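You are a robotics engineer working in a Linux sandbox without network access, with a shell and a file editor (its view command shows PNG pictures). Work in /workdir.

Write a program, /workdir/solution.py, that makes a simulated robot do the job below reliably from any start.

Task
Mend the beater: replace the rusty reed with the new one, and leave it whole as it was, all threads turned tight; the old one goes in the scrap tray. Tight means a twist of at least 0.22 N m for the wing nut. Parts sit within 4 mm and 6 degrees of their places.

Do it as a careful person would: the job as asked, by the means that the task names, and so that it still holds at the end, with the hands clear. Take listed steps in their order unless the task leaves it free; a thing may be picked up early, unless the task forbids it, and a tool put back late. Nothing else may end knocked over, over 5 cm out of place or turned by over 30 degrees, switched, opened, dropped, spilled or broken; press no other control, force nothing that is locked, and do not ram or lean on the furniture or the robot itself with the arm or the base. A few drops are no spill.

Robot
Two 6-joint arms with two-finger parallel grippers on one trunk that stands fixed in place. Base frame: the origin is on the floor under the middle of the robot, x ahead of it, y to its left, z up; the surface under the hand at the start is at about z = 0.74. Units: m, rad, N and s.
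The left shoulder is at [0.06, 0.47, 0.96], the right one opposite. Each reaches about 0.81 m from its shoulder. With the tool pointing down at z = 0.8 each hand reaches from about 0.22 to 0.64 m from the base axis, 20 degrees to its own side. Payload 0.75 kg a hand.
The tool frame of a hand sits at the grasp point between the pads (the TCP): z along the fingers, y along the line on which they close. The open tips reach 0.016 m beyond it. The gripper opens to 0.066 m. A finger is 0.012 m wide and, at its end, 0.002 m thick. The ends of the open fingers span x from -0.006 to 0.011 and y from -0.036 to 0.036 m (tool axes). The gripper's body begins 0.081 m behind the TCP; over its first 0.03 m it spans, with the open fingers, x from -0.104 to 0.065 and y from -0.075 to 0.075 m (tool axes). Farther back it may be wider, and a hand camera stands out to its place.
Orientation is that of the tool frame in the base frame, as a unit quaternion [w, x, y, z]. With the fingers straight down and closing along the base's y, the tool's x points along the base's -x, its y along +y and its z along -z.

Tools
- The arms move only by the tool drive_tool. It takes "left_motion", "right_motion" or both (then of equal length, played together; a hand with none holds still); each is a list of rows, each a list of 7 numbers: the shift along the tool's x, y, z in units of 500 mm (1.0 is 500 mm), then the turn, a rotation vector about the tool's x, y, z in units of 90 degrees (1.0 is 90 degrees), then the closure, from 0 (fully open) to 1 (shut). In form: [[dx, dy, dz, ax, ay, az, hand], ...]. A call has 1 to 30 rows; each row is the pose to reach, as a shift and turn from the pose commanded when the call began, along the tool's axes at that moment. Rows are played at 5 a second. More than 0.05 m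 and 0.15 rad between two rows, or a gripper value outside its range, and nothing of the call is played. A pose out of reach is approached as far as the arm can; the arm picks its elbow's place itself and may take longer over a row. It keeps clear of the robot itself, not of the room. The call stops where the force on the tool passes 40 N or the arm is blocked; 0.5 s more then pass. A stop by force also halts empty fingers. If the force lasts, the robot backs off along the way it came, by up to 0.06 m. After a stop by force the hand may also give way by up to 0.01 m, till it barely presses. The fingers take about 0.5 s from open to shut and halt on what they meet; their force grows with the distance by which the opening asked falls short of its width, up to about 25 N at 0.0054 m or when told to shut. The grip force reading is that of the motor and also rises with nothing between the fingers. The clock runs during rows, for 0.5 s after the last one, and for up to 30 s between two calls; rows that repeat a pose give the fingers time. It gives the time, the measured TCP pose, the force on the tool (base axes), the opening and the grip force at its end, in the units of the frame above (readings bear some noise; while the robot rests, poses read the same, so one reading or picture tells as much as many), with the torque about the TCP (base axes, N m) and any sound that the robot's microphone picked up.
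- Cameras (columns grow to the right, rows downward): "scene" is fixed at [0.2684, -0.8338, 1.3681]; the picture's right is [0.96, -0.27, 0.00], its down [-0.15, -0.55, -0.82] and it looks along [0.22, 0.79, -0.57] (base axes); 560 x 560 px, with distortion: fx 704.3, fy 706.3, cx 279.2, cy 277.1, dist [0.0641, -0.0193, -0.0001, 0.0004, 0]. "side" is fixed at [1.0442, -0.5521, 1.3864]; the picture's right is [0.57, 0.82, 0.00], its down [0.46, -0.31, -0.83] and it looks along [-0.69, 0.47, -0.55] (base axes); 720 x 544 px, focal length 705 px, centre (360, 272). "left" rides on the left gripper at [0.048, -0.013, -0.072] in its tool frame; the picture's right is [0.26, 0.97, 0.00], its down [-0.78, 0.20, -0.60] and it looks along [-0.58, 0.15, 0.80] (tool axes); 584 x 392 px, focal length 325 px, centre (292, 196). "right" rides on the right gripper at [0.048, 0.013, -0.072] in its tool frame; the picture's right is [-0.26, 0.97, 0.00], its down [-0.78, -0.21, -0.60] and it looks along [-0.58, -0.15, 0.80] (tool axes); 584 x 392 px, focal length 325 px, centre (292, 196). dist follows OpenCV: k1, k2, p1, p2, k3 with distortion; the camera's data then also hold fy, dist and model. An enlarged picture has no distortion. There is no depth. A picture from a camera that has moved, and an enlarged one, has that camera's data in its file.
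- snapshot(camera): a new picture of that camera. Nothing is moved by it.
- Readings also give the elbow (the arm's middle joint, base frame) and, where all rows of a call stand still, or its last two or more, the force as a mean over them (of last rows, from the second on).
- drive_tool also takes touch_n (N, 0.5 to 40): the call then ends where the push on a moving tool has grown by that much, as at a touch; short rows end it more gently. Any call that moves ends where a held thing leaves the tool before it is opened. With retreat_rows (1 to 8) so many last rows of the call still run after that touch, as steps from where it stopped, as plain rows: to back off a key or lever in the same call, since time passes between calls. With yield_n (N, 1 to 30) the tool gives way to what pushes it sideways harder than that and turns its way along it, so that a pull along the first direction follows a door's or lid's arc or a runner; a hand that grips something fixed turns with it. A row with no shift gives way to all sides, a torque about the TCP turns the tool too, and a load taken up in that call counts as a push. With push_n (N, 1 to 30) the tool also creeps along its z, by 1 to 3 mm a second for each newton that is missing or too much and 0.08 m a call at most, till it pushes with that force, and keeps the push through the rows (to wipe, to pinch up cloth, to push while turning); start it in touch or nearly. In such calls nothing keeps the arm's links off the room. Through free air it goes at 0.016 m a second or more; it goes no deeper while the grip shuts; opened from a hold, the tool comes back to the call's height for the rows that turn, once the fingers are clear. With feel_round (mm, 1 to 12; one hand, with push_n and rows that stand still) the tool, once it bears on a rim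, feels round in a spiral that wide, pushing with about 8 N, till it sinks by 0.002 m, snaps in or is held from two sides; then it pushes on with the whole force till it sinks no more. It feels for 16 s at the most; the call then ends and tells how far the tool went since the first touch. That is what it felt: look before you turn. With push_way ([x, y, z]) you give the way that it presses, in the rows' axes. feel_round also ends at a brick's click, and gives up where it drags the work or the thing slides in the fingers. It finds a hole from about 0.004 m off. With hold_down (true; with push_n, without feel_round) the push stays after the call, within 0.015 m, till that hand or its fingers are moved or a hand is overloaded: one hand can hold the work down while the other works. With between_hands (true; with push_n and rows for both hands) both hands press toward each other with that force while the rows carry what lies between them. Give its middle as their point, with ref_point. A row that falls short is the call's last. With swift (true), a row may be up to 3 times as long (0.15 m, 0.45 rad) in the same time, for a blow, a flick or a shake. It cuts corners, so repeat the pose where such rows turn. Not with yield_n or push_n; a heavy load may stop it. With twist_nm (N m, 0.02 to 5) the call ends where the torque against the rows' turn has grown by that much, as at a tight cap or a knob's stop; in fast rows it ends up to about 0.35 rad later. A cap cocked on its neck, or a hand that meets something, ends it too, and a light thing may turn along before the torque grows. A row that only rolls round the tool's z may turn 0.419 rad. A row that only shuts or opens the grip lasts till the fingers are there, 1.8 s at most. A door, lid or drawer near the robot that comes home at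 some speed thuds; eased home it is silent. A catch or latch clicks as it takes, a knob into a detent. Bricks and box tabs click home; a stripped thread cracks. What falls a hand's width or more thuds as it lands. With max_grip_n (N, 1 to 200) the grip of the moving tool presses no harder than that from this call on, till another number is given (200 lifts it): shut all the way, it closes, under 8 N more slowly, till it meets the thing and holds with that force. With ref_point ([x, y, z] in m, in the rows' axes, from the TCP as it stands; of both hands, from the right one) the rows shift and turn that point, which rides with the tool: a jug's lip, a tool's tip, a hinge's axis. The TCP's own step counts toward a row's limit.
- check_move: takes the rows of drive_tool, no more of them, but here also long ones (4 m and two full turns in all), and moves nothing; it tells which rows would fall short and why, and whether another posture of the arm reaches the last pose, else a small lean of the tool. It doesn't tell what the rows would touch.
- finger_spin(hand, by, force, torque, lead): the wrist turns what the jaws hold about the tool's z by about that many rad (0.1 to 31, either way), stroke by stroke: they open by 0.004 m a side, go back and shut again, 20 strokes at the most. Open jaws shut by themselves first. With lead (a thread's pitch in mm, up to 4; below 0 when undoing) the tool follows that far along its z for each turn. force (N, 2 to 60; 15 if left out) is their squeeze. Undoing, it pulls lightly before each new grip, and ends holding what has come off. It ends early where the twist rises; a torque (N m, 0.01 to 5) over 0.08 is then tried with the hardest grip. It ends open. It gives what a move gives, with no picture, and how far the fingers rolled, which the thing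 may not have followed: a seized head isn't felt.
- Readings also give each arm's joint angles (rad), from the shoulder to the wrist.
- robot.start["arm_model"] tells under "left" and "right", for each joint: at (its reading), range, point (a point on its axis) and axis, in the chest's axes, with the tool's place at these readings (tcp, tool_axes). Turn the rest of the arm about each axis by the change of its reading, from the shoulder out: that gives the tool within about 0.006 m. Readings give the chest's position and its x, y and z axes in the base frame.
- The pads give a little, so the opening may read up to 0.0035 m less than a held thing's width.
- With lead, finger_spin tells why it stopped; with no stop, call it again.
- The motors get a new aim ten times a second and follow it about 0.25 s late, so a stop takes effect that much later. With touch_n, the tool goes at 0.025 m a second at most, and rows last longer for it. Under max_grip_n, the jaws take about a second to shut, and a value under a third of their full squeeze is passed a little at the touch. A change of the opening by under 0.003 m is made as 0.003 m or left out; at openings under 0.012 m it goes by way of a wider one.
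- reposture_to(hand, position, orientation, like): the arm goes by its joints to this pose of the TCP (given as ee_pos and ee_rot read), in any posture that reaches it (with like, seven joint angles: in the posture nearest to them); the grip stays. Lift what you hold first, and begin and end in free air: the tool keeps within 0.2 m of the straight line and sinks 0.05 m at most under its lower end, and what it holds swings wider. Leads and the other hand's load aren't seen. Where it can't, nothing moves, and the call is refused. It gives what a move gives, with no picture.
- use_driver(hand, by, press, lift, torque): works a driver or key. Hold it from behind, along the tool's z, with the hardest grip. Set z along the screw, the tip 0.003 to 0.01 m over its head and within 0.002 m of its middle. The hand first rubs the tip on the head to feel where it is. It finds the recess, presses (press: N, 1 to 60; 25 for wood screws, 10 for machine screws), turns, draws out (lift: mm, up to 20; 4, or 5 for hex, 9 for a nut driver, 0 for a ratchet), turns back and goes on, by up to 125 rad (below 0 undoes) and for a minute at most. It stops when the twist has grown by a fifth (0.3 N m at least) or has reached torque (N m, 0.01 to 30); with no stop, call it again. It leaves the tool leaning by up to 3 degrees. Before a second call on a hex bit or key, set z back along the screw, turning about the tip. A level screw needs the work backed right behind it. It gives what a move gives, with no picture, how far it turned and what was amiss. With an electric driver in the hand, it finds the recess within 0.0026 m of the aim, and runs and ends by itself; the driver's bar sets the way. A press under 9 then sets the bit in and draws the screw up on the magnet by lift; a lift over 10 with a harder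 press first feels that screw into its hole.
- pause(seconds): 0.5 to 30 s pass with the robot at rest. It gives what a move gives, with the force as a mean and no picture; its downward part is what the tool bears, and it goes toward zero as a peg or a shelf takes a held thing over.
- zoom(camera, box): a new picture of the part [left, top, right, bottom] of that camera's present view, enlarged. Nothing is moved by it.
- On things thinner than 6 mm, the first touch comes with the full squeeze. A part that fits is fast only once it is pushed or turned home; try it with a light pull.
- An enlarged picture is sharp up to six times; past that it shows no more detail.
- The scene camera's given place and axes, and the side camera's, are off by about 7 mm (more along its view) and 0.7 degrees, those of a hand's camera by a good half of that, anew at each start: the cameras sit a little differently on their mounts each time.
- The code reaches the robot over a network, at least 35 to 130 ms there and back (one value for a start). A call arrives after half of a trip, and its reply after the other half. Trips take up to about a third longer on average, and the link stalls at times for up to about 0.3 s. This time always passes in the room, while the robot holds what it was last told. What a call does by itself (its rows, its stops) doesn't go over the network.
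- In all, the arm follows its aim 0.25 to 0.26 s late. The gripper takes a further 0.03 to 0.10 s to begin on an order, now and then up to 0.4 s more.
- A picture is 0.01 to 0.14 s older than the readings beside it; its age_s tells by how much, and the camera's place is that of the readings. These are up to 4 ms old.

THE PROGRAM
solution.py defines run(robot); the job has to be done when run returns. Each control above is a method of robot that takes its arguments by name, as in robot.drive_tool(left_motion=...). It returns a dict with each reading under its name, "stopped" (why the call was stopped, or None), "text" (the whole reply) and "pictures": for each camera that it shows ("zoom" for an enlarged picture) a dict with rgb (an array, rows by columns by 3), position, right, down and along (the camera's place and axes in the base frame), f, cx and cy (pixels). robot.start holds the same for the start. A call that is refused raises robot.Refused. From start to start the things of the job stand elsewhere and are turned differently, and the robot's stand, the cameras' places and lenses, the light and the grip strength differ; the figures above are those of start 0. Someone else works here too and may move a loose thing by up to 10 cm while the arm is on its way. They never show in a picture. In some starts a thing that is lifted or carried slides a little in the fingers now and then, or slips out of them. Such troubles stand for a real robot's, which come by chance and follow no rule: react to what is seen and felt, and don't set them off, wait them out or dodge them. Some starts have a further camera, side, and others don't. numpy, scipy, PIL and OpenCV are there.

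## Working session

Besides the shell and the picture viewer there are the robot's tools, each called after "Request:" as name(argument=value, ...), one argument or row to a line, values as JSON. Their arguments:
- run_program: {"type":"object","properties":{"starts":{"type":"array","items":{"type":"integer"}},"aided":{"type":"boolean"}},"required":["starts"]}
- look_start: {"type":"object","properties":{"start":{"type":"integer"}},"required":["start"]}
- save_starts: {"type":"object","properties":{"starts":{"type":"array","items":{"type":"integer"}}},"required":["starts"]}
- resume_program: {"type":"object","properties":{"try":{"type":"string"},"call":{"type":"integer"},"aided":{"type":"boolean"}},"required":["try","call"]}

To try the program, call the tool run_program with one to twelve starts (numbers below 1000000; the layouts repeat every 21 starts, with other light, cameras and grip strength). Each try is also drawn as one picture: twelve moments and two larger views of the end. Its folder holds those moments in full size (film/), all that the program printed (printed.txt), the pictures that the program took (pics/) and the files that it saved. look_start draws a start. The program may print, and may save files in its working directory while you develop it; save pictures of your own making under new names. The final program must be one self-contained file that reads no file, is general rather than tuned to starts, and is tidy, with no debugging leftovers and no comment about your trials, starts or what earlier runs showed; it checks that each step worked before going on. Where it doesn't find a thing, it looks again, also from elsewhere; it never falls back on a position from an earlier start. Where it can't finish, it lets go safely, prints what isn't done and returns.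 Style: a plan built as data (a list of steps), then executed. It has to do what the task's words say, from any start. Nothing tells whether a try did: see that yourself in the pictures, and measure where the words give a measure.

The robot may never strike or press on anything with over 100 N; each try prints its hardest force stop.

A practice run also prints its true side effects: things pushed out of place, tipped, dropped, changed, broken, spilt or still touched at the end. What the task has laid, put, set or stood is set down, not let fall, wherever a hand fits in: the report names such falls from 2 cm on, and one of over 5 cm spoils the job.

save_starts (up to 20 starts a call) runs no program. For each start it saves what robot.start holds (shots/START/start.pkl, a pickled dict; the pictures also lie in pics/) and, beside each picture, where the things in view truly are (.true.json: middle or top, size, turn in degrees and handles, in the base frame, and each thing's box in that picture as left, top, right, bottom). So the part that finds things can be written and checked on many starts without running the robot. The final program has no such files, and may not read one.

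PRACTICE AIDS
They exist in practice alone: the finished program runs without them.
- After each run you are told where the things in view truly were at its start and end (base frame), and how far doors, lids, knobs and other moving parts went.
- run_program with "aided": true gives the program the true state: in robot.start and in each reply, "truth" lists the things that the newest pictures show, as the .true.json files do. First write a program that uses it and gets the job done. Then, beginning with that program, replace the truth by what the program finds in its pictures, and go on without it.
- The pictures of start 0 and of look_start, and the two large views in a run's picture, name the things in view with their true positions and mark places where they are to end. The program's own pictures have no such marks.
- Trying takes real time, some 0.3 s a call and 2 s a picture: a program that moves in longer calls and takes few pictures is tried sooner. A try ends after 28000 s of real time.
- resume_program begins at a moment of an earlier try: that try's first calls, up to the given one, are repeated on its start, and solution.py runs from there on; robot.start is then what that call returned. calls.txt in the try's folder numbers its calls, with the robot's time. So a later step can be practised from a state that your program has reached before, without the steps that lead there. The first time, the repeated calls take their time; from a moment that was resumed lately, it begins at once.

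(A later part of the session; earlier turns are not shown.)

View /tmp/m0.png

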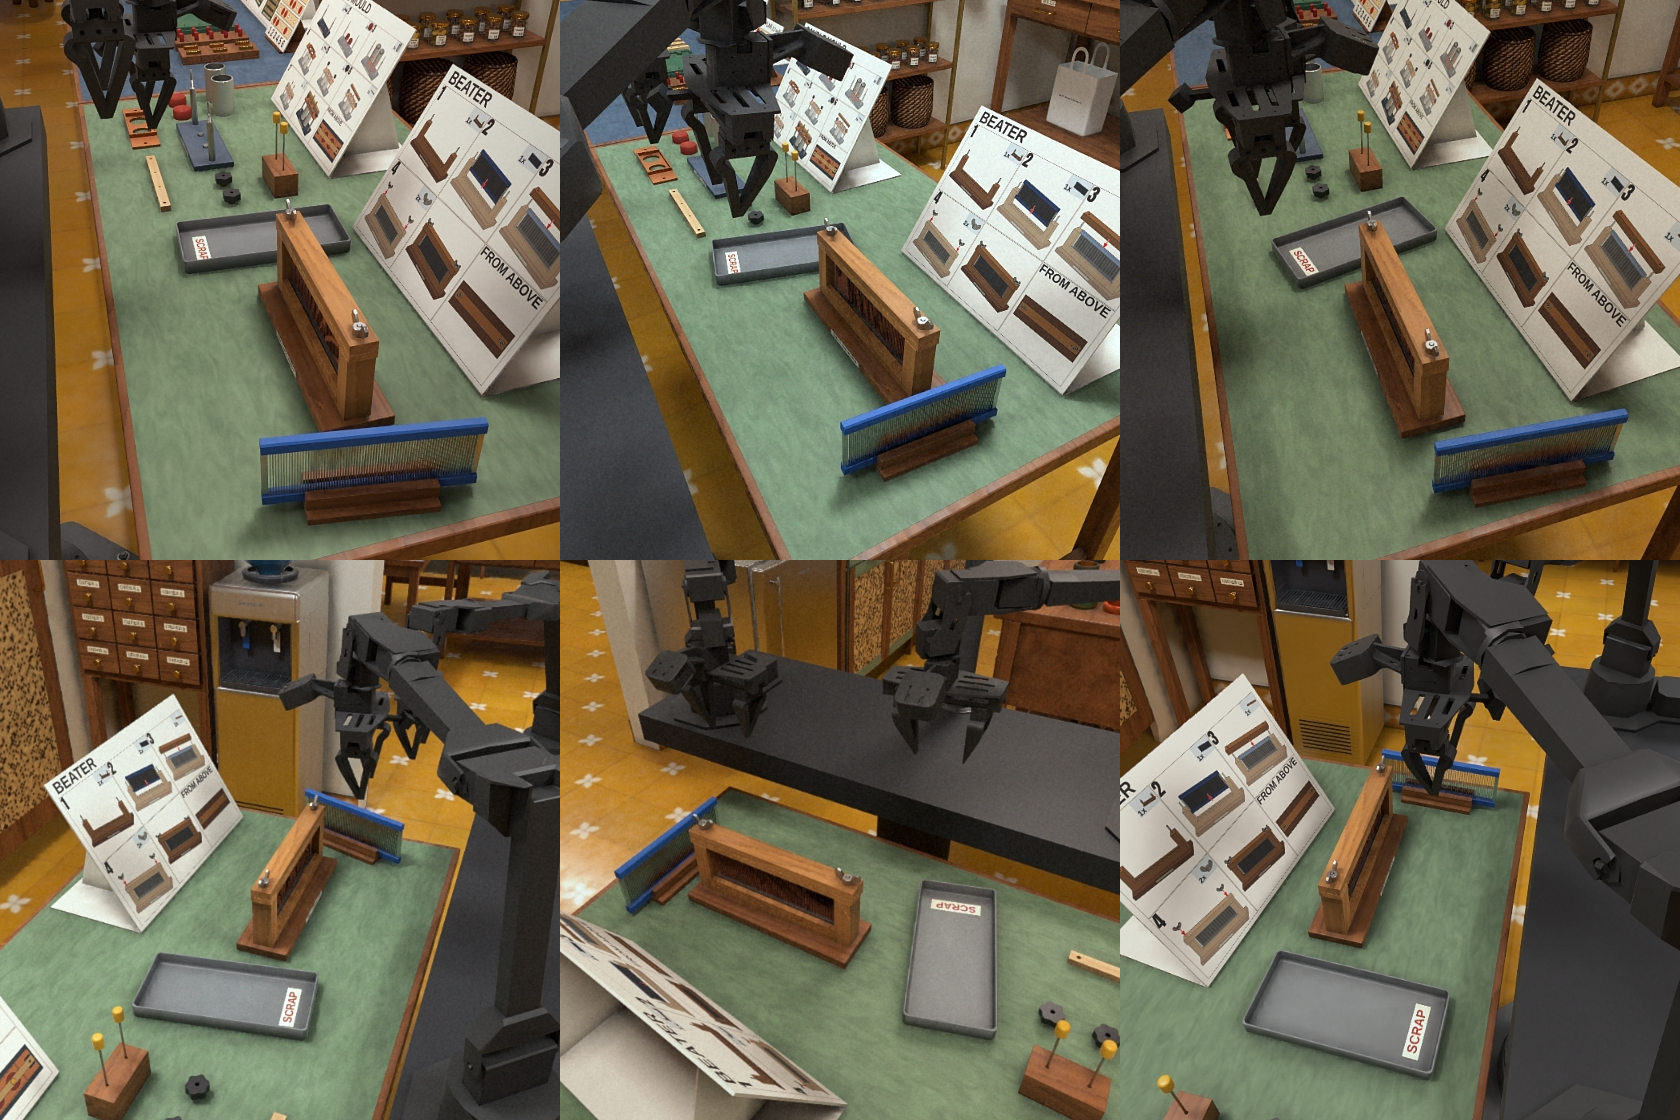

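View /tmp/m6.png

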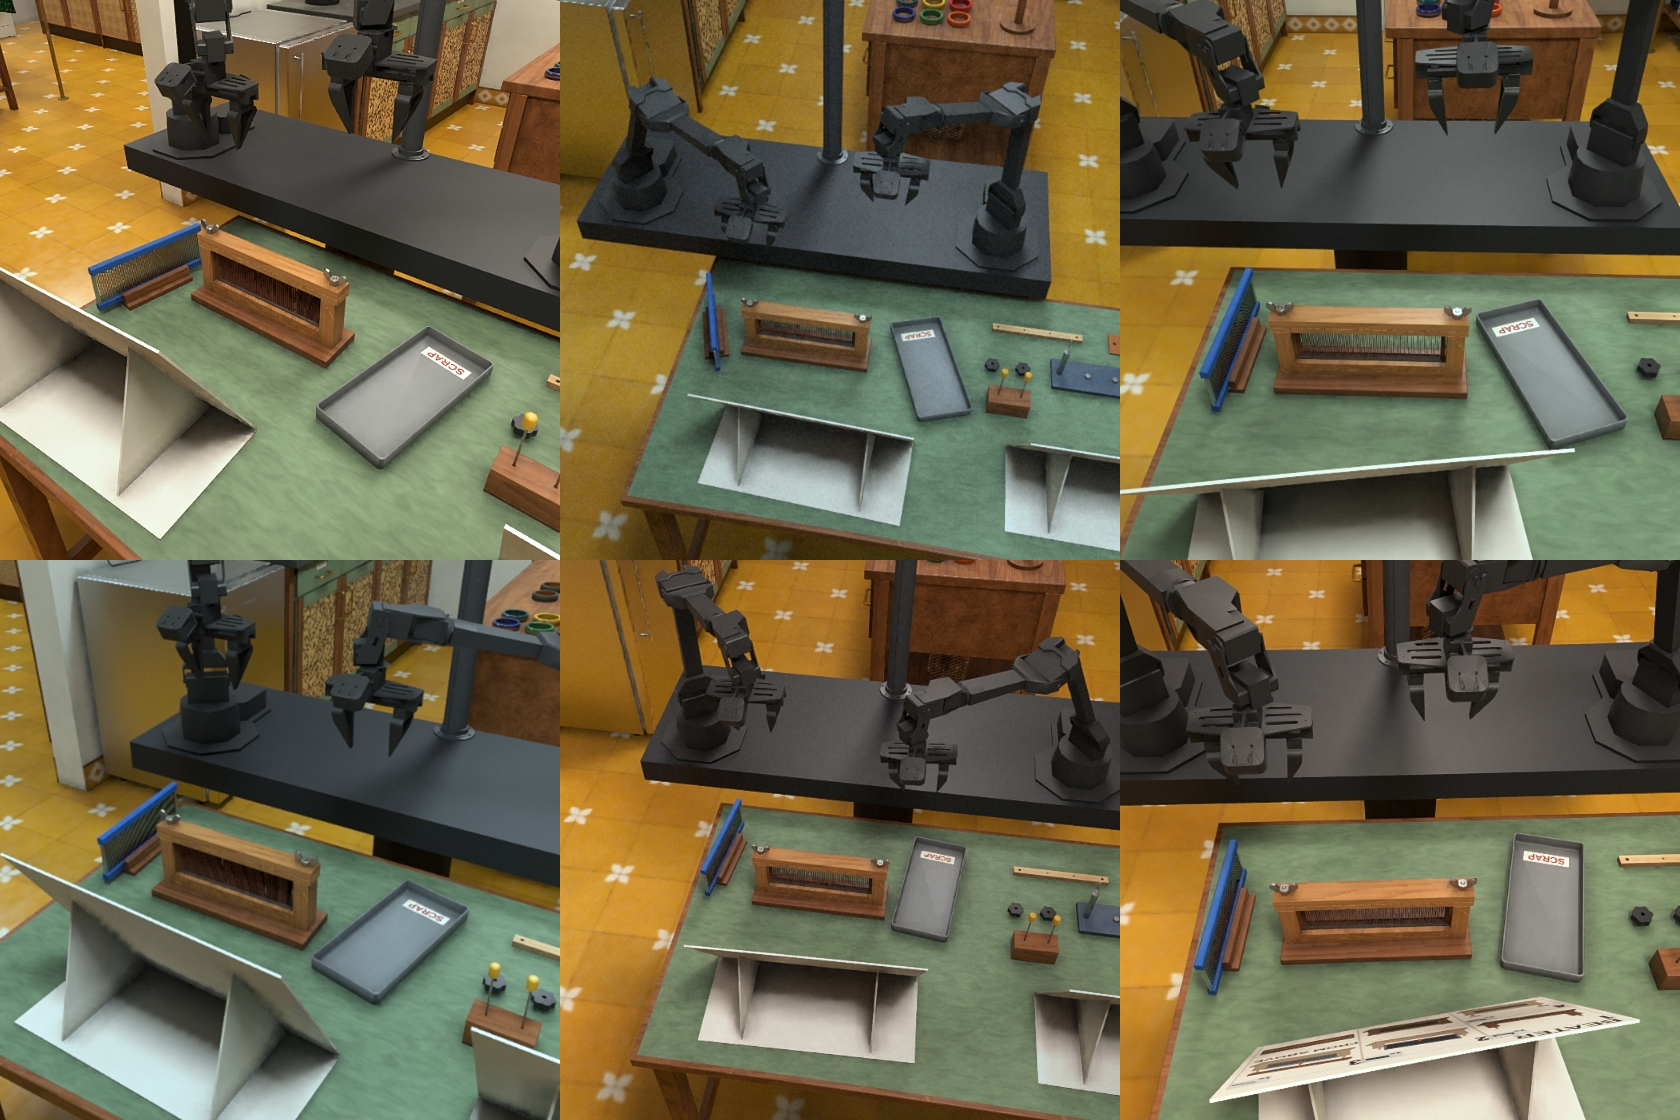

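```bash
cd /workdir; cat > solution.py <<'E'
import numpy as np
from scipy.spatial.transform import Rotation as Ro
def run(robot):
    print(robot.start.get('truth'))
    r=robot.zoom(camera='scene',box=[350,50,560,260]); print(r['text'], r.keys())
    robot.zoom(camera='scene',box=[350,170,560,380])
    robot.zoom(camera='scene',box=[320,290,400,370])
    robot.zoom(camera='scene',box=[240,190,420,440])
    robot.zoom(camera='scene',box=[250,400,500,540])
    robot.zoom(camera='side',box=[240,310,340,410])
    robot.zoom(camera='side',box=[240,240,500,480])
    robot.zoom(camera='side',box=[130,340,290,544])
    r=robot.zoom(camera='right',box=[300,220,500,392]); print({k:(v if k!='rgb' else v.shape) for k,v in r['pictures']['zoom'].items()})
    robot.zoom(camera='left',box=[60,240,280,392])
    r=robot.drive_tool(right_motion=[[0,0,0.02*i,0,0,0,0] for i in range(1,6)])
    print(r['text'], r.keys(), r['pictures'].keys())
    r=robot.pause(seconds=1)
    print(r['text'], r.keys(), r['pictures'].keys())
    r=robot.check_move(right_motion=[[0,0,0.02*i,0,0,0,0] for i in range(1,6)])
    print(r)
E
```

```text
(no output)
```

Request:
run_program(
  starts=[0],
  aided=true,
)

```text
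start 0: the program ran to its end; ended at 5 s after 13 calls; force stops 0; side effects: none; picture: runs/003_start0/film.png
truly, at the start (base frame, m): new reed middle [0.488, -0.389, 0.795], turned -9.0 degrees; reed cap middle [0.51, -0.155, 0.863], turned -90.0 degrees; wing nut middle [0.51, -0.026, 0.885], turned -90.0 degrees; wing nut middle [0.51, -0.284, 0.885], turned -90.0 degrees; rusty reed middle [0.51, -0.155, 0.815], turned -90.0 degrees; scrap top [0.507, 0.128, 0.744], turned -93.0 degrees; scrap tray middle [0.507, 0.128, 0.752], turned -93.0 degrees; star knob middle [0.49, 0.28, 0.75], turned -90.0 degrees; wick pin middle [0.591, 0.291, 0.811], turned -90.0 degrees; loom beater middle [0.51, -0.155, 0.813], turned -90.0 degrees; wick pin middle [0.591, 0.339, 0.811], turned -90.0 degrees; star knob middle [0.49, 0.35, 0.75], turned -90.0 degrees; wick bar middle [0.37, 0.385, 0.746], turned -90.0 degrees; pin block middle [0.59, 0.315, 0.762], turned -90.0 degrees
truly, at the end (base frame, m): new reed middle [0.488, -0.389, 0.795], turned -9.0 degrees; reed cap middle [0.51, -0.155, 0.863], turned -90.0 degrees; wing nut middle [0.51, -0.026, 0.885], turned -90.0 degrees; wing nut middle [0.51, -0.284, 0.885], turned -90.0 degrees; rusty reed middle [0.51, -0.155, 0.815], turned -90.0 degrees; scrap top [0.507, 0.128, 0.744], turned -93.0 degrees; scrap tray middle [0.507, 0.128, 0.752], turned -93.0 degrees; star knob middle [0.49, 0.28, 0.75], turned -90.0 degrees; wick pin middle [0.591, 0.291, 0.811], turned -90.0 degrees; loom beater middle [0.51, -0.155, 0.813], turned -90.0 degrees; wick pin middle [0.591, 0.339, 0.811], turned -90.0 degrees; star knob middle [0.49, 0.35, 0.75], turned -90.0 degrees; wick bar middle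 [0.37, 0.385, 0.746], turned -90.0 degrees; pin block middle [0.59, 0.315, 0.762], turned -90.0 degrees; reed block middle [0.488, -0.389, 0.754], turned -99.0 degrees
ee_rot', 'left_force', 'left_mean force', 'left_torque', 'left_width', 'left_gripper_force', 'left_joint angles', 'left_elbow', 'right_ee_pos', 'right_ee_rot', 'right_force', 'right_mean force', 'right_torque', 'right_width', 'right_gripper_force', 'right_joint angles', 'right_elbow', 'chest position', 'chest axes', 'truth', 'pictures']) dict_keys([])
{'stopped': None, 'text': 'every row is in reach', 'every row is in reach': '', 'truth': [{'name': 'new reed', 'centre': [0.488, -0.389, 0.795], 'size': [0.228, 0.012, 0.09], 'yaw': -9.0, 'tilt': 0, 'foot_top_z': [0.75, 0.84]}, {'name': 'reed cap', 'centre': [0.51, -0.155, 0.863], 'size': [0.292, 0.034, 0.024], 'yaw': -90.0, 'tilt': 0, 'foot_top_z': [0.851, 0.875]}, {'name': 'wing nut', 'centre': [0.51, -0.026, 0.885], 'size': [0.04, 0.015, 0.021], 'yaw': -90.0, 'tilt': 0, 'foot_top_z': [0.875, 0.896]}, {'name': 'wing nut', 'centre': [0.51, -0.284, 0.885], 'size': [0.04, 0.015, 0.021], 'yaw': -90.0, 'tilt': 0, 'foot_top_z': [0.875, 0.896]}, {'name': 'rusty reed', 'centre': [0.51, -0.155, 0.815], 'size': [0.228, 0.012, 0.09], 'yaw': -90.0, 'tilt': 0, 'foot_top_z': [0.77, 0.86]}, {'name': 'scrap', 'top': [0.507, 0.128, 0.744], 'size': [0.119, 0.264], 'yaw': -93.0}, {'name': 'scrap tray', 'centre': [0.507, 0.128, 0.752], 'size': [0.125, 0.27, 0.025], 'yaw': -93.0, 'tilt': 0, 'foot_top_z': [0.74, 0.765]}, {'name': 'star knob', 'centre': [0.49, 0.28, 0.75], 'size': [0.034, 0.034, 0.02], 'yaw': -90.0, 'tilt': 0, 'foot_top_z': [0.74, 0.76]}, {'name': 'wick pin', 'centre': [0.591, 0.291, 0.811], 'size': [0.014, 0.014, 0.13], 'yaw': -90.0, 'tilt': 1, 'foot_top_z': [0.746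, 0.876]}, {'name': 'loom beater', 'centre': [0.51, -0.155, 0.813], 'size': [0.3, 0.09, 0.147], 'yaw': -90.0, 'tilt': 0, 'foot_top_z': [0.74, 0.887]}, {'name': 'wick pin', 'centre': [0.591, 0.339, 0.811], 'size': [0.014, 0.014, 0.13], 'yaw': -90.0, 'tilt': 1, 'foot_top_z': [0.746, 0.876]}, {'name': 'star knob', 'centre': [0.49, 0.35, 0.75], 'size': [0.034, 0.034, 0.02], 'yaw': -90.0, 'tilt': 0, 'foot_top_z': [0.74, 0.76]}, {'name': 'wick bar', 'centre': [0.37, 0.385, 0.746], 'size': [0.212, 0.018, 0.012], 'yaw': -90.0, 'tilt': 0, 'foot_top_z': [0.74, 0.752]}, {'name': 'pin block', 'centre': [0.59, 0.315, 0.762], 'size': [0.09, 0.045, 0.045], 'yaw': -90.0, 'tilt': 0, 'foot_top_z': [0.74, 0.785]}, {'name': 'reed block', 'centre': [0.488, -0.389, 0.754], 'size': [0.056, 0.14, 0.028], 'yaw': -99.0, 'tilt': 0, 'foot_top_z': [0.74, 0.768]}], 'pictures': {}}
```

```bash
cd /workdir; ls -R runs/003_start0 | head -60; cat runs/003_start0/calls.txt; tail -n +2 runs/003_start0/printed.txt | cut -c1-600 | head -90
```

```text
runs/003_start0:
calls.txt
film
film.png
pics
printed.txt
solution.py

runs/003_start0/film:
00_0s.png
01_0s.png
02_0s.png
03_0s.png
04_0s.png
05_0s.png
06_5s.png
07_5s.png
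08_5s.png
09_5s.png
10_5s.png
11_5s.png

runs/003_start0/pics:
000_left.json
000_left.png
000_right.json
000_right.png
000_scene.json
000_scene.png
000_side.json
000_side.png
001_zoom.json
001_zoom.png
002_zoom.json
002_zoom.png
003_zoom.json
003_zoom.png
004_zoom.json
004_zoom.png
005_zoom.json
005_zoom.png
006_zoom.json
006_zoom.png
007_zoom.json
007_zoom.png
008_zoom.json
008_zoom.png
009_zoom.json
009_zoom.png
010_zoom.json
010_zoom.png
1 0.1 s zoom
2 0.2 s zoom
3 0.4 s zoom
4 0.5 s zoom
5 0.6 s zoom
6 0.8 s zoom
7 0.9 s zoom
8 1.1 s zoom
9 1.2 s zoom
10 1.3 s zoom
11 3.0 s drive_tool
12 4.6 s pause
13 4.7 s check_move
2.69 times; it has an f, cx and cy of its own dict_keys(['stopped', 'text', '2.69 times; it has an f, cx and cy of its own', 'truth', 'pictures'])
{'position': array([ 0.2388, -0.1937,  1.2178]), 'right': array([ 0.2539,  0.9671, -0.0133]), 'down': array([ 0.7814, -0.197 ,  0.5921]), 'along': array([ 0.5701, -0.1607, -0.8057]), 'f': 741.2, 'cx': 45.9, 'cy': -54.7, 'age_s': 0.072, 'rgb': (392, 584, 3)}
clock: 3.0
left_ee_pos: [0.3457, 0.0655, 1.0157]
left_ee_rot: [-0.006, 0.003, 1.0, 0.007]
left_force: [3.9, -6.2, 3.2]
left_torque: [0.21, 0.09, 0.03]
left_width: 0.066
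left_gripper_force: 0.1
left_joint angles: [0.955, 0.517, 0.0, 0.976, 0.002, 1.669, 0.948]
left_elbow: [0.1753, 0.3071, 1.192]
right_ee_pos: [0.2881, -0.2056, 1.0934]
right_ee_rot: [-0.007, -0.002, 1.0, -0.008]
right_force: [5.7, 7.2, 4.5]
right_torque: [-0.13, 0.14, 0.02]
right_width: 0.066
right_gripper_force: 0.1
right_joint angles: [0.859, -0.014, 0.0, 1.477, 0.0, 1.7, 0.855]
right_elbow: [0.0959, -0.4282, 1.2608]
right joints allow a turn about the tool's z of: [2.094, -3.84]
chest position: [0.0001, -0.0, 0.9602]
chest axes: [[1.0, 0.0, 0.0], [0.0, 1.0, 0.0], [0.0, 0.0, 1.0]] dict_keys(['stopped', 'text', 'clock', 'left_ee_pos', 'left_ee_rot', 'left_force', 'left_torque', 'left_width', 'left_gripper_force', 'left_joint angles', 'left_elbow', 'right_ee_pos', 'right_ee_rot', 'right_force', 'right_torque', 'right_width', 'right_gripper_force', 'right_joint angles', 'right_elbow', "right joints allow a turn about the tool's z of", 'chest position', 'chest axes', 'truth', 'pictures']) dict_keys([])
clock: 4.6
left_ee_pos: [0.3457, 0.0656, 1.0156]
left_ee_rot: [-0.006, 0.003, 1.0, 0.007]
left_force: [3.6, -5.4, 2.7]
left_mean force: [3.87, -5.54, 2.81]
left_torque: [0.17, 0.08, 0.03]
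left_width: 0.066
left_gripper_force: 0.0
left_joint angles: [0.955, 0.515, 0.0, 0.977, 0.002, 1.669, 0.948]
left_elbow: [0.1753, 0.3071, 1.192]
right_ee_pos: [0.288, -0.2057, 1.0932]
right_ee_rot: [-0.006, -0.002, 1.0, -0.008]
right_force: [4.0, 6.6, 3.7]
right_mean force: [5.98, 6.42, 4.3]
right_torque: [-0.12, 0.15, -0.02]
right_width: 0.066
right_gripper_force: 0.1
right_joint angles: [0.859, -0.016, 0.0, 1.478, 0.0, 1.698, 0.855]
right_elbow: [0.0959, -0.4282, 1.2608]
chest position: [0.0001, -0.0, 0.9602]
chest axes: [[1.0, 0.0, 0.0], [0.0, 1.0, 0.0], [0.0, 0.0, 1.0]] dict_keys(['stopped', 'text', 'clock', 'left_ee_pos', 'left_ee_rot', 'left_force', 'left_mean force', 'left_torque', 'left_width', 'left_gripper_force', 'left_joint angles', 'left_elbow', 'right_ee_pos', 'right_ee_rot', 'right_force', 'right_mean force', 'right_torque', 'right_width', 'right_gripper_force', 'right_joint angles', 'right_elbow', 'chest position', 'chest axes', 'truth', 'pictures']) dict_keys([])
{'stopped': None, 'text': 'every row is in reach', 'every row is in reach': '', 'truth': [{'name': 'new reed', 'centre': [0.488, -0.389, 0.795], 'size': [0.228, 0.012, 0.09], 'yaw': -9.0, 'tilt': 0, 'foot_top_z': [0.75, 0.84]}, {'name': 'reed cap', 'centre': [0.51, -0.155, 0.863], 'size': [0.292, 0.034, 0.024], 'yaw': -90.0, 'tilt': 0, 'foot_top_z': [0.851, 0.875]}, {'name': 'wing nut', 'centre': [0.51, -0.026, 0.885], 'size': [0.04, 0.015, 0.021], 'yaw': -90.0, 'tilt': 0, 'foot_top_z': [0.875, 0.896]}, {'name': 'wing nut', 'centre': [0.51, -0.284, 0.885], 'size': [0.04, 0.015, 0.021], 'yaw': 
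```

```bash
cd /workdir; cat > mont.py <<'E'
import sys
from PIL import Image, ImageDraw
out=sys.argv[1]; cols=int(sys.argv[2]); fs=sys.argv[3:]
ims=[Image.open(f).convert('RGB') for f in fs]
w=max(i.width for i in ims); h=max(i.height for i in ims)
rows=(len(ims)+cols-1)//cols
M=Image.new('RGB',(w*cols,h*rows))
for k,im in enumerate(ims):
    M.paste(im,((k%cols)*w,(k//cols)*h))
    ImageDraw.Draw(M).text(((k%cols)*w+3,(k//cols)*h+3),'/'.join(fs[k].split('/')[-3:]).replace('/pics',''),fill=(255,255,0))
if M.width>1800: M=M.resize((1800,int(M.height*1800/M.width)),Image.LANCZOS)
M.save(out)
E
P=runs/003_start0/pics; python3 mont.py /tmp/a.png 3 $P/00{1,2,3,4,5}_zoom.png $P/009_zoom.png;  python3 mont.py /tmp/b.png 2 $P/00{6,7,8}_zoom.png $P/010_zoom.png
```

```text
(no output)
```

View /tmp/a.png

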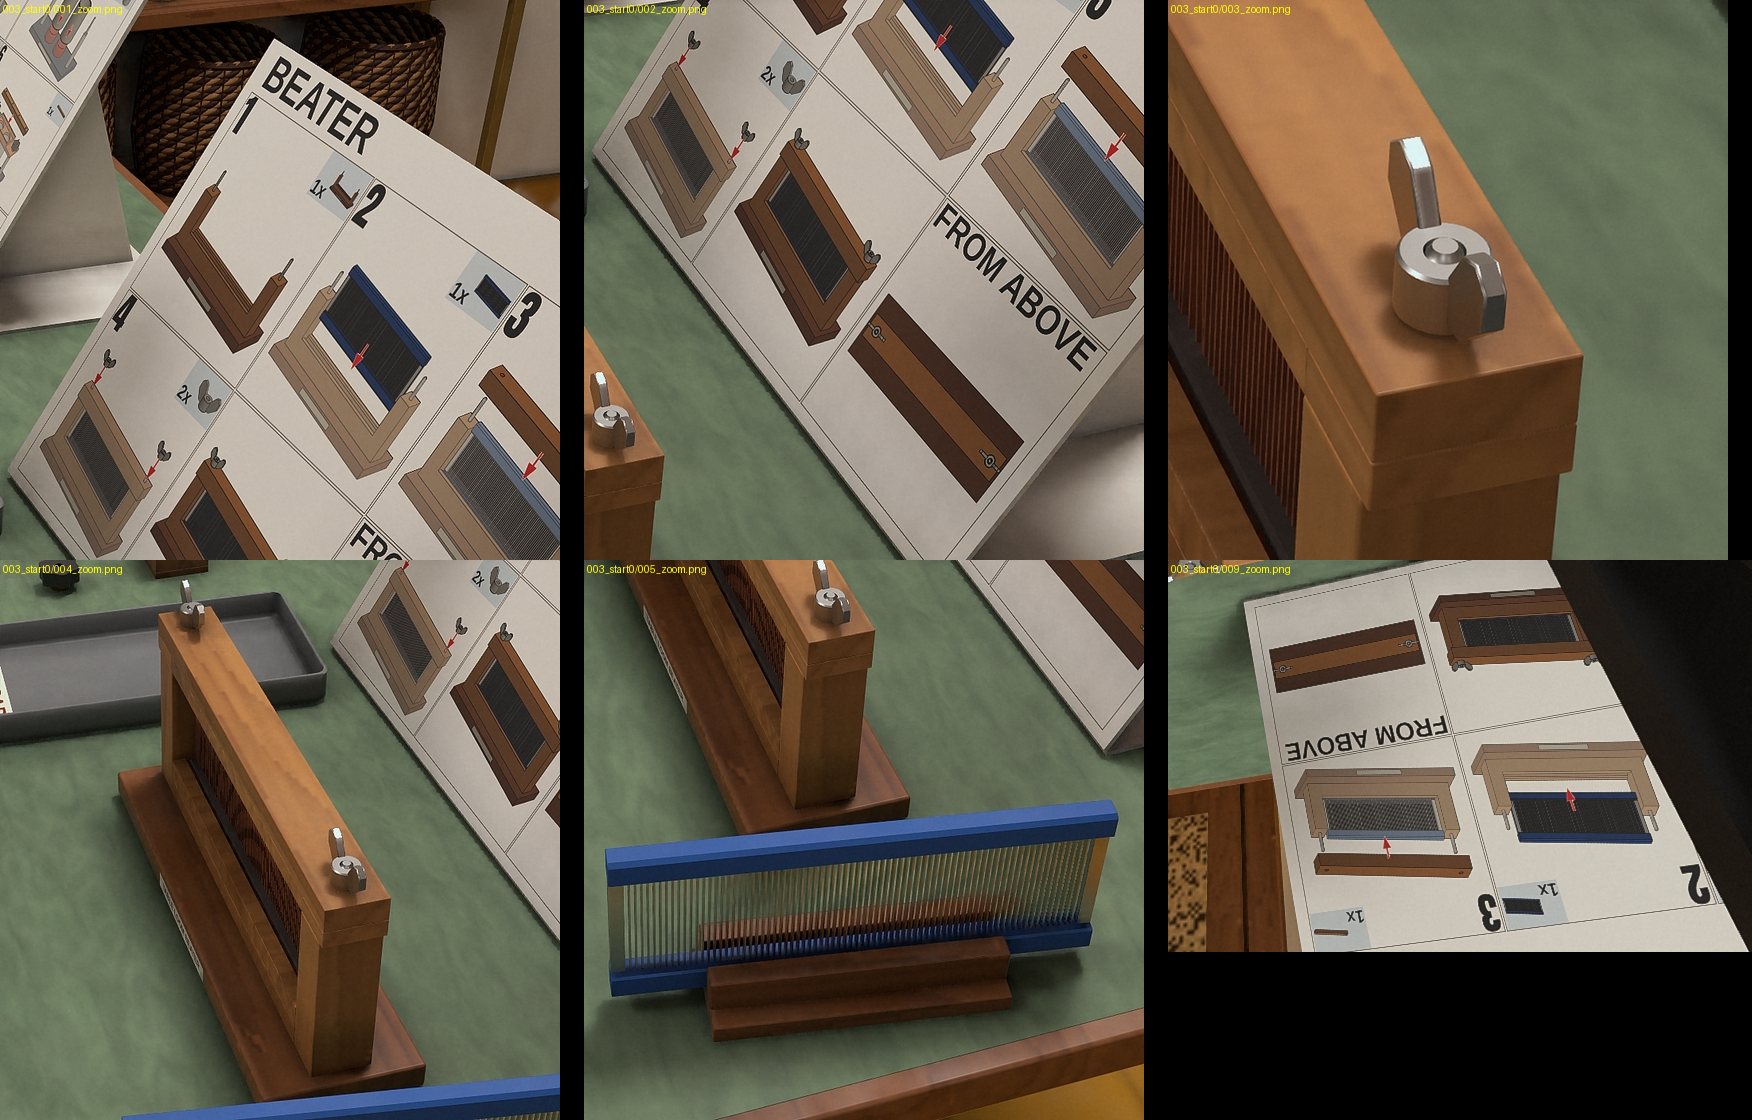

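View /tmp/b.png

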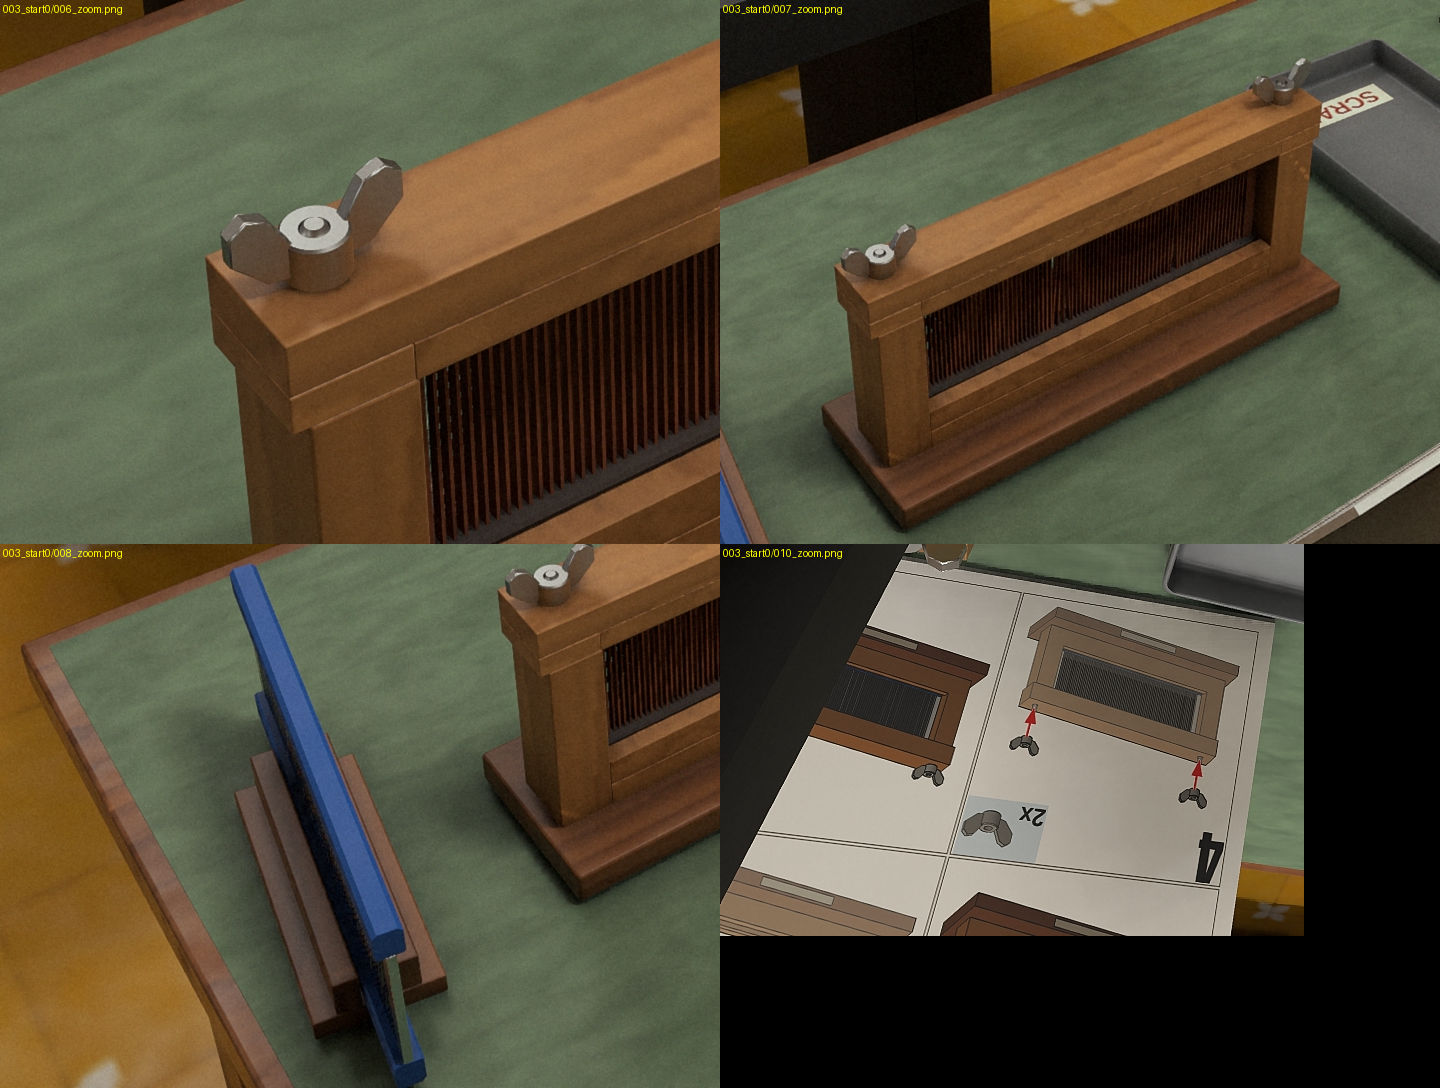

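```bash
mkdir -p /workdir/dev; cd /workdir; cat > dev/xlib.py <<'E'
import numpy as np, pickle, time
from scipy.spatial.transform import Rotation as Ro
np.set_printoptions(precision=4,suppress=True,linewidth=200)
def Rq(q): return Ro.from_quat([q[1],q[2],q[3],q[0]]).as_matrix()
def Rv(v): return Ro.from_rotvec(v).as_matrix()
def logR(R): return Ro.from_matrix(R).as_rotvec()
DOWN=np.diag([-1.,1,-1])
def down(yaw=0,pitch=0):
    # yaw: way the camera looks (deg), pitch: fingers swung that way
    return Rv([0,0,np.radians(yaw)])@Rv([0,-np.radians(pitch),0])@DOWN
class X:
    def __init__(s,robot):
        s.robot=robot; s.r=robot.start; s.log=[]
        s.cmd={h:s.pose(h) for h in('left','right')}
        s.g={h:0. for h in('left','right')}
    def pose(s,h): return np.array(s.r[h+'_ee_pos']),Rq(s.r[h+'_ee_rot'])
    def call(s,name,**k):
        r=getattr(s.robot,name)(**k)
        if 'left_ee_pos' in r: s.r=r
        s.log.append((name,k,{a:b for a,b in r.items() if a!='pictures'},{c:{a:b for a,b in p.items() if a!='rgb'} for c,p in r.get('pictures',{}).items()},dict(s.cmd)))
        return r
    def save(s): pickle.dump(s.log,open('log.pkl','wb'))
    def move(s,h,p=None,R=None,g=None,v=0.03,w=0.12,hold=0,**k):
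        p0,R0=s.cmd[h]
        p=p0 if p is None else np.array(p,float); R=R0 if R is None else R
        if g is not None: s.g[h]=g
        d=R0.T@(p-p0); a=logR(R0.T@R)
        n=max(1,int(np.ceil(max(np.linalg.norm(d)/v,np.linalg.norm(a)/w))))
        if n+hold>30:
            s.move(h,(p+p0)/2,R0@Rv(a/2),g,v,w,0,**k); return s.move(h,p,R,g,v,w,hold,**k)
        rows=[[*(d*i/n/0.5),*(a*i/n/(np.pi/2)),s.g[h]] for i in list(range(1,n+1))+[n]*hold]
        s.cmd[h]=(p,R)
        r=s.call('drive_tool',**{h+'_motion':[[float(x) for x in q] for q in rows]},**k)
        if r['stopped']: print('STOP',r['stopped'])
        return r
    def show(s,h,tag=''):
        p,R=s.pose(h); pc,Rc=s.cmd[h]
        print(tag,h,'t',s.r['clock'],'p',p,'err mm',(p-pc)*1e3,'deg',np.degrees(logR(R@Rc.T)).round(2),'F',s.r[h+'_force'],'T',s.r[h+'_torque'],'w',s.r[h+'_width'],s.r[h+'_gripper_force'],'q',s.r[h+'_joint angles'])
    def thing(s,name):
        return [t for t in s.r['truth'] if t['name']==name]
E
cat > dev/e1.py <<'E'
def run(robot):
    x=X(robot); B=np.array([0.41,-0.005,0.74])
    try:
        h='right'
        x.move('left',[0.28,0.33,1.05]); x.show('left')
        for g in (0,0.5,0.8,1):
            x.move(h,g=g,hold=3); x.show(h,g); r=x.call('snapshot',camera=h)
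        print(r['text'])
        x.call('zoom',camera=h,box=[243,110,389,208])
        x.move(h,g=0,hold=3)
        for p,yaw,pit in (([0.36,-0.1,1.0],0,0),([0.41,-0.134,0.95],0,0),([0.41,-0.134,0.95],45,0),([0.41,-0.134,0.95],90,0),([0.41,-0.134,0.95],135,0),([0.41,-0.134,0.95],180-1,0),([0.41,-0.134,0.92],90,0),([0.41,-0.134,0.95],90,0),([0.41,-0.03,0.95],90,0),([0.33,-0.05,0.93],0,20)):
            x.move(h,p,down(yaw,pit)); x.show(h); x.call('snapshot',camera=h)
        x.move(h,[0.38,-0.1,0.96],down(90))
        p=np.array([0.38,-0.1,0.96])
        for ax in range(3):
            for sg in (1,1,1,1,1,1,-1,-1,-1,-1,-1,-1,-1,-1,-1):
                p[ax]+=sg*0.002
                x.move(h,p.copy()); x.show(h,(ax,sg))
        # push test on the cap
        x.move(h,[0.365,-0.09,0.96],down(0),g=1)
        x.move(h,[0.365,-0.09,0.87],down(0),g=1); x.show(h)
        x.call('snapshot',camera='side')
        for i in range(8):
            r=x.move(h,[0.375+0.004*i,-0.09,0.87],v=0.002); x.show(h); print(x.thing('loom beater'))
        x.call('snapshot',camera='side')
        x.move(h,[0.365,-0.09,0.87]); x.show(h)
        r=x.move(h,[0.41,-0.09,0.87],touch_n=3); print(r['text']); x.show(h)
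        r=x.move(h,hold=2); x.show(h)
    finally: x.save()
E
cat dev/xlib.py dev/e1.py > solution.py
```

```text
(no output)
```

Request:
run_program(
  starts=[18],
  aided=true,
)

```text
start 18: the program ran to its end; ended at 88 s after 92 calls; force stops 0; side effects: none; picture: runs/004_start18/film.png
truly, at the start (base frame, m): new reed middle [0.367, -0.22, 0.795], turned 2.0 degrees; reed cap middle [0.41, -0.005, 0.863], turned -90.0 degrees; wing nut middle [0.41, 0.124, 0.885], turned -90.0 degrees; wing nut middle [0.41, -0.134, 0.885], turned -90.0 degrees; rusty reed middle [0.41, -0.005, 0.815], turned -90.0 degrees; scrap top [0.428, 0.286, 0.744], turned -89.0 degrees; reed block middle [0.367, -0.22, 0.754], turned -88.0 degrees; loom beater middle [0.41, -0.005, 0.813], turned -90.0 degrees; scrap tray middle [0.428, 0.286, 0.752], turned -89.0 degrees; wick pin middle [0.491, 0.441, 0.811], turned -90.0 degrees; beater leaflet middle [0.644, -0.021, 0.873], turned -96.0 degrees; star knob middle [0.39, 0.43, 0.75], turned -90.0 degrees; wick pin middle [0.491, 0.489, 0.811], turned -90.0 degrees
truly, at the end (base frame, m): new reed middle [0.367, -0.22, 0.795], turned 2.0 degrees; reed cap middle [0.41, -0.005, 0.863], turned -90.0 degrees; wing nut middle [0.41, 0.124, 0.885], turned -90.0 degrees; wing nut middle [0.41, -0.134, 0.885], turned -90.0 degrees; rusty reed middle [0.41, -0.005, 0.815], turned -90.0 degrees; scrap top [0.428, 0.286, 0.744], turned -89.0 degrees; loom beater middle [0.41, -0.005, 0.813], turned -90.0 degrees; reed block middle [0.367, -0.22, 0.754], turned -88.0 degrees; beater leaflet middle [0.644, -0.021, 0.873], turned -96.0 degrees; wick pin middle [0.491, 0.441, 0.811], turned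 -90.0 degrees; wick pin middle [0.491, 0.489, 0.811], turned -90.0 degrees; star knob middle [0.39, 0.43, 0.75], turned -90.0 degrees; scrap tray middle [0.428, 0.286, 0.752], turned -89.0 degrees; star knob middle [0.39, 0.5, 0.75], turned -90.0 degrees; wick bar middle [0.27, 0.535, 0.746], turned -90.0 degrees; pin block middle [0.49, 0.465, 0.762], turned -90.0 degrees
 1.285, -0.002, 1.246, 0.852]
[{'name': 'loom beater', 'centre': [0.412, -0.005, 0.814], 'size': [0.3, 0.09, 0.147], 'yaw': -90.0, 'tilt': 2, 'foot_top_z': [0.74, 0.889]}]
 right t 83.7 p [ 0.3905 -0.086   0.8722] err mm [-8.5  4.   2.2] deg [-0.34  0.23  1.03] F [-10.5, -9.6, 1.7] T [0.15, -0.2, 0.02] w 0.0 25.4 q [0.86, 0.625, 0.0, 1.272, 0.0, 1.251, 0.843]
[{'name': 'loom beater', 'centre': [0.414, -0.005, 0.815], 'size': [0.3, 0.09, 0.147], 'yaw': -90.0, 'tilt': 3, 'foot_top_z': [0.74, 0.891]}]
 right t 84.9 p [ 0.3947 -0.0851  0.8729] err mm [-8.3  4.9  2.9] deg [-0.23  0.11  1.03] F [-9.8, -8.6, 2.7] T [0.11, -0.22, 0.04] w 0.0 25.4 q [0.855, 0.635, 0.0, 1.251, 0.0, 1.26, 0.836]
[{'name': 'loom beater', 'centre': [0.417, -0.005, 0.816], 'size': [0.3, 0.09, 0.147], 'yaw': -90.0, 'tilt': 5, 'foot_top_z': [0.739, 0.893]}]
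 right t 86.0 p [ 0.3634 -0.09    0.8632] err mm [-1.6  0.  -6.8] deg [-1.03  0.69  0.23] F [7.7, 9.0, -1.7] T [-0.07, 0.15, -0.04] w 0.0 25.6 q [0.897, 0.579, 0.0, 1.388, 0.0, 1.196, 0.894]
STOP stopped in row 1 (right hand): the force on the tool changed by as much as was asked; the commanded pose now lies on the row's line, as far along as the tool got
clock: 87.1
left_ee_pos: [0.2812, 0.3311, 1.0489]
left_ee_rot: [-0.004, 0.0, 1.0, 0.004]
left_force: [-0.6, -0.7, 0.2]
left_torque: [0.0, 0.0, 0.01]
left_width: 0.0659
left_gripper_force: 0.0
left_joint angles: [0.562, -0.314, 0.0, 1.936, -0.002, 1.532, 0.56]
left_elbow: [0.029, 0.4889, 1.2641]
right_ee_pos: [0.3652, -0.0889, 0.8658]
right_ee_rot: [-0.004, -0.003, 1.0, -0.007]
right_force: [3.8, 4.3, 1.5]
right_torque: [-0.12, 0.13, 0.02]
right_width: 0.0
right_gripper_force: 25.7
right_joint angles: [0.895, 0.578, 0.0, 1.379, -0.002, 1.201, 0.89]
right_elbow: [0.194, -0.3029, 1.179]
right joints allow a turn about the tool's z of: [2.094, -3.84]
chest position: [-0.0, 0.0, 0.9601]
chest axes: [[1.0, 0.0, 0.0], [0.0, 1.0, 0.0], [0.0, 0.0, 1.0]]
stopped in row 1 (right hand): the force on the tool changed by as much as was asked; the commanded pose now lies on the row's line, as far along as the tool got
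 right t 87.1 p [ 0.3652 -0.0889  0.8658] err mm [-44.8   1.1  -4.2] deg [-0.8   0.46  0.34] F [3.8, 4.3, 1.5] T [-0.12, 0.13, 0.02] w 0.0 25.7 q [0.895, 0.578, 0.0, 1.379, -0.002, 1.201, 0.89]
 right t 88.3 p [ 0.3649 -0.0891  0.8654] err mm [-45.1   0.9  -4.6] deg [-0.92  0.57  0.34] F [3.3, 3.8, 2.2] T [-0.13, 0.18, 0.04] w 0.0 25.5 q [0.897, 0.578, 0.0, 1.381, -0.002, 1.201, 0.89]
```

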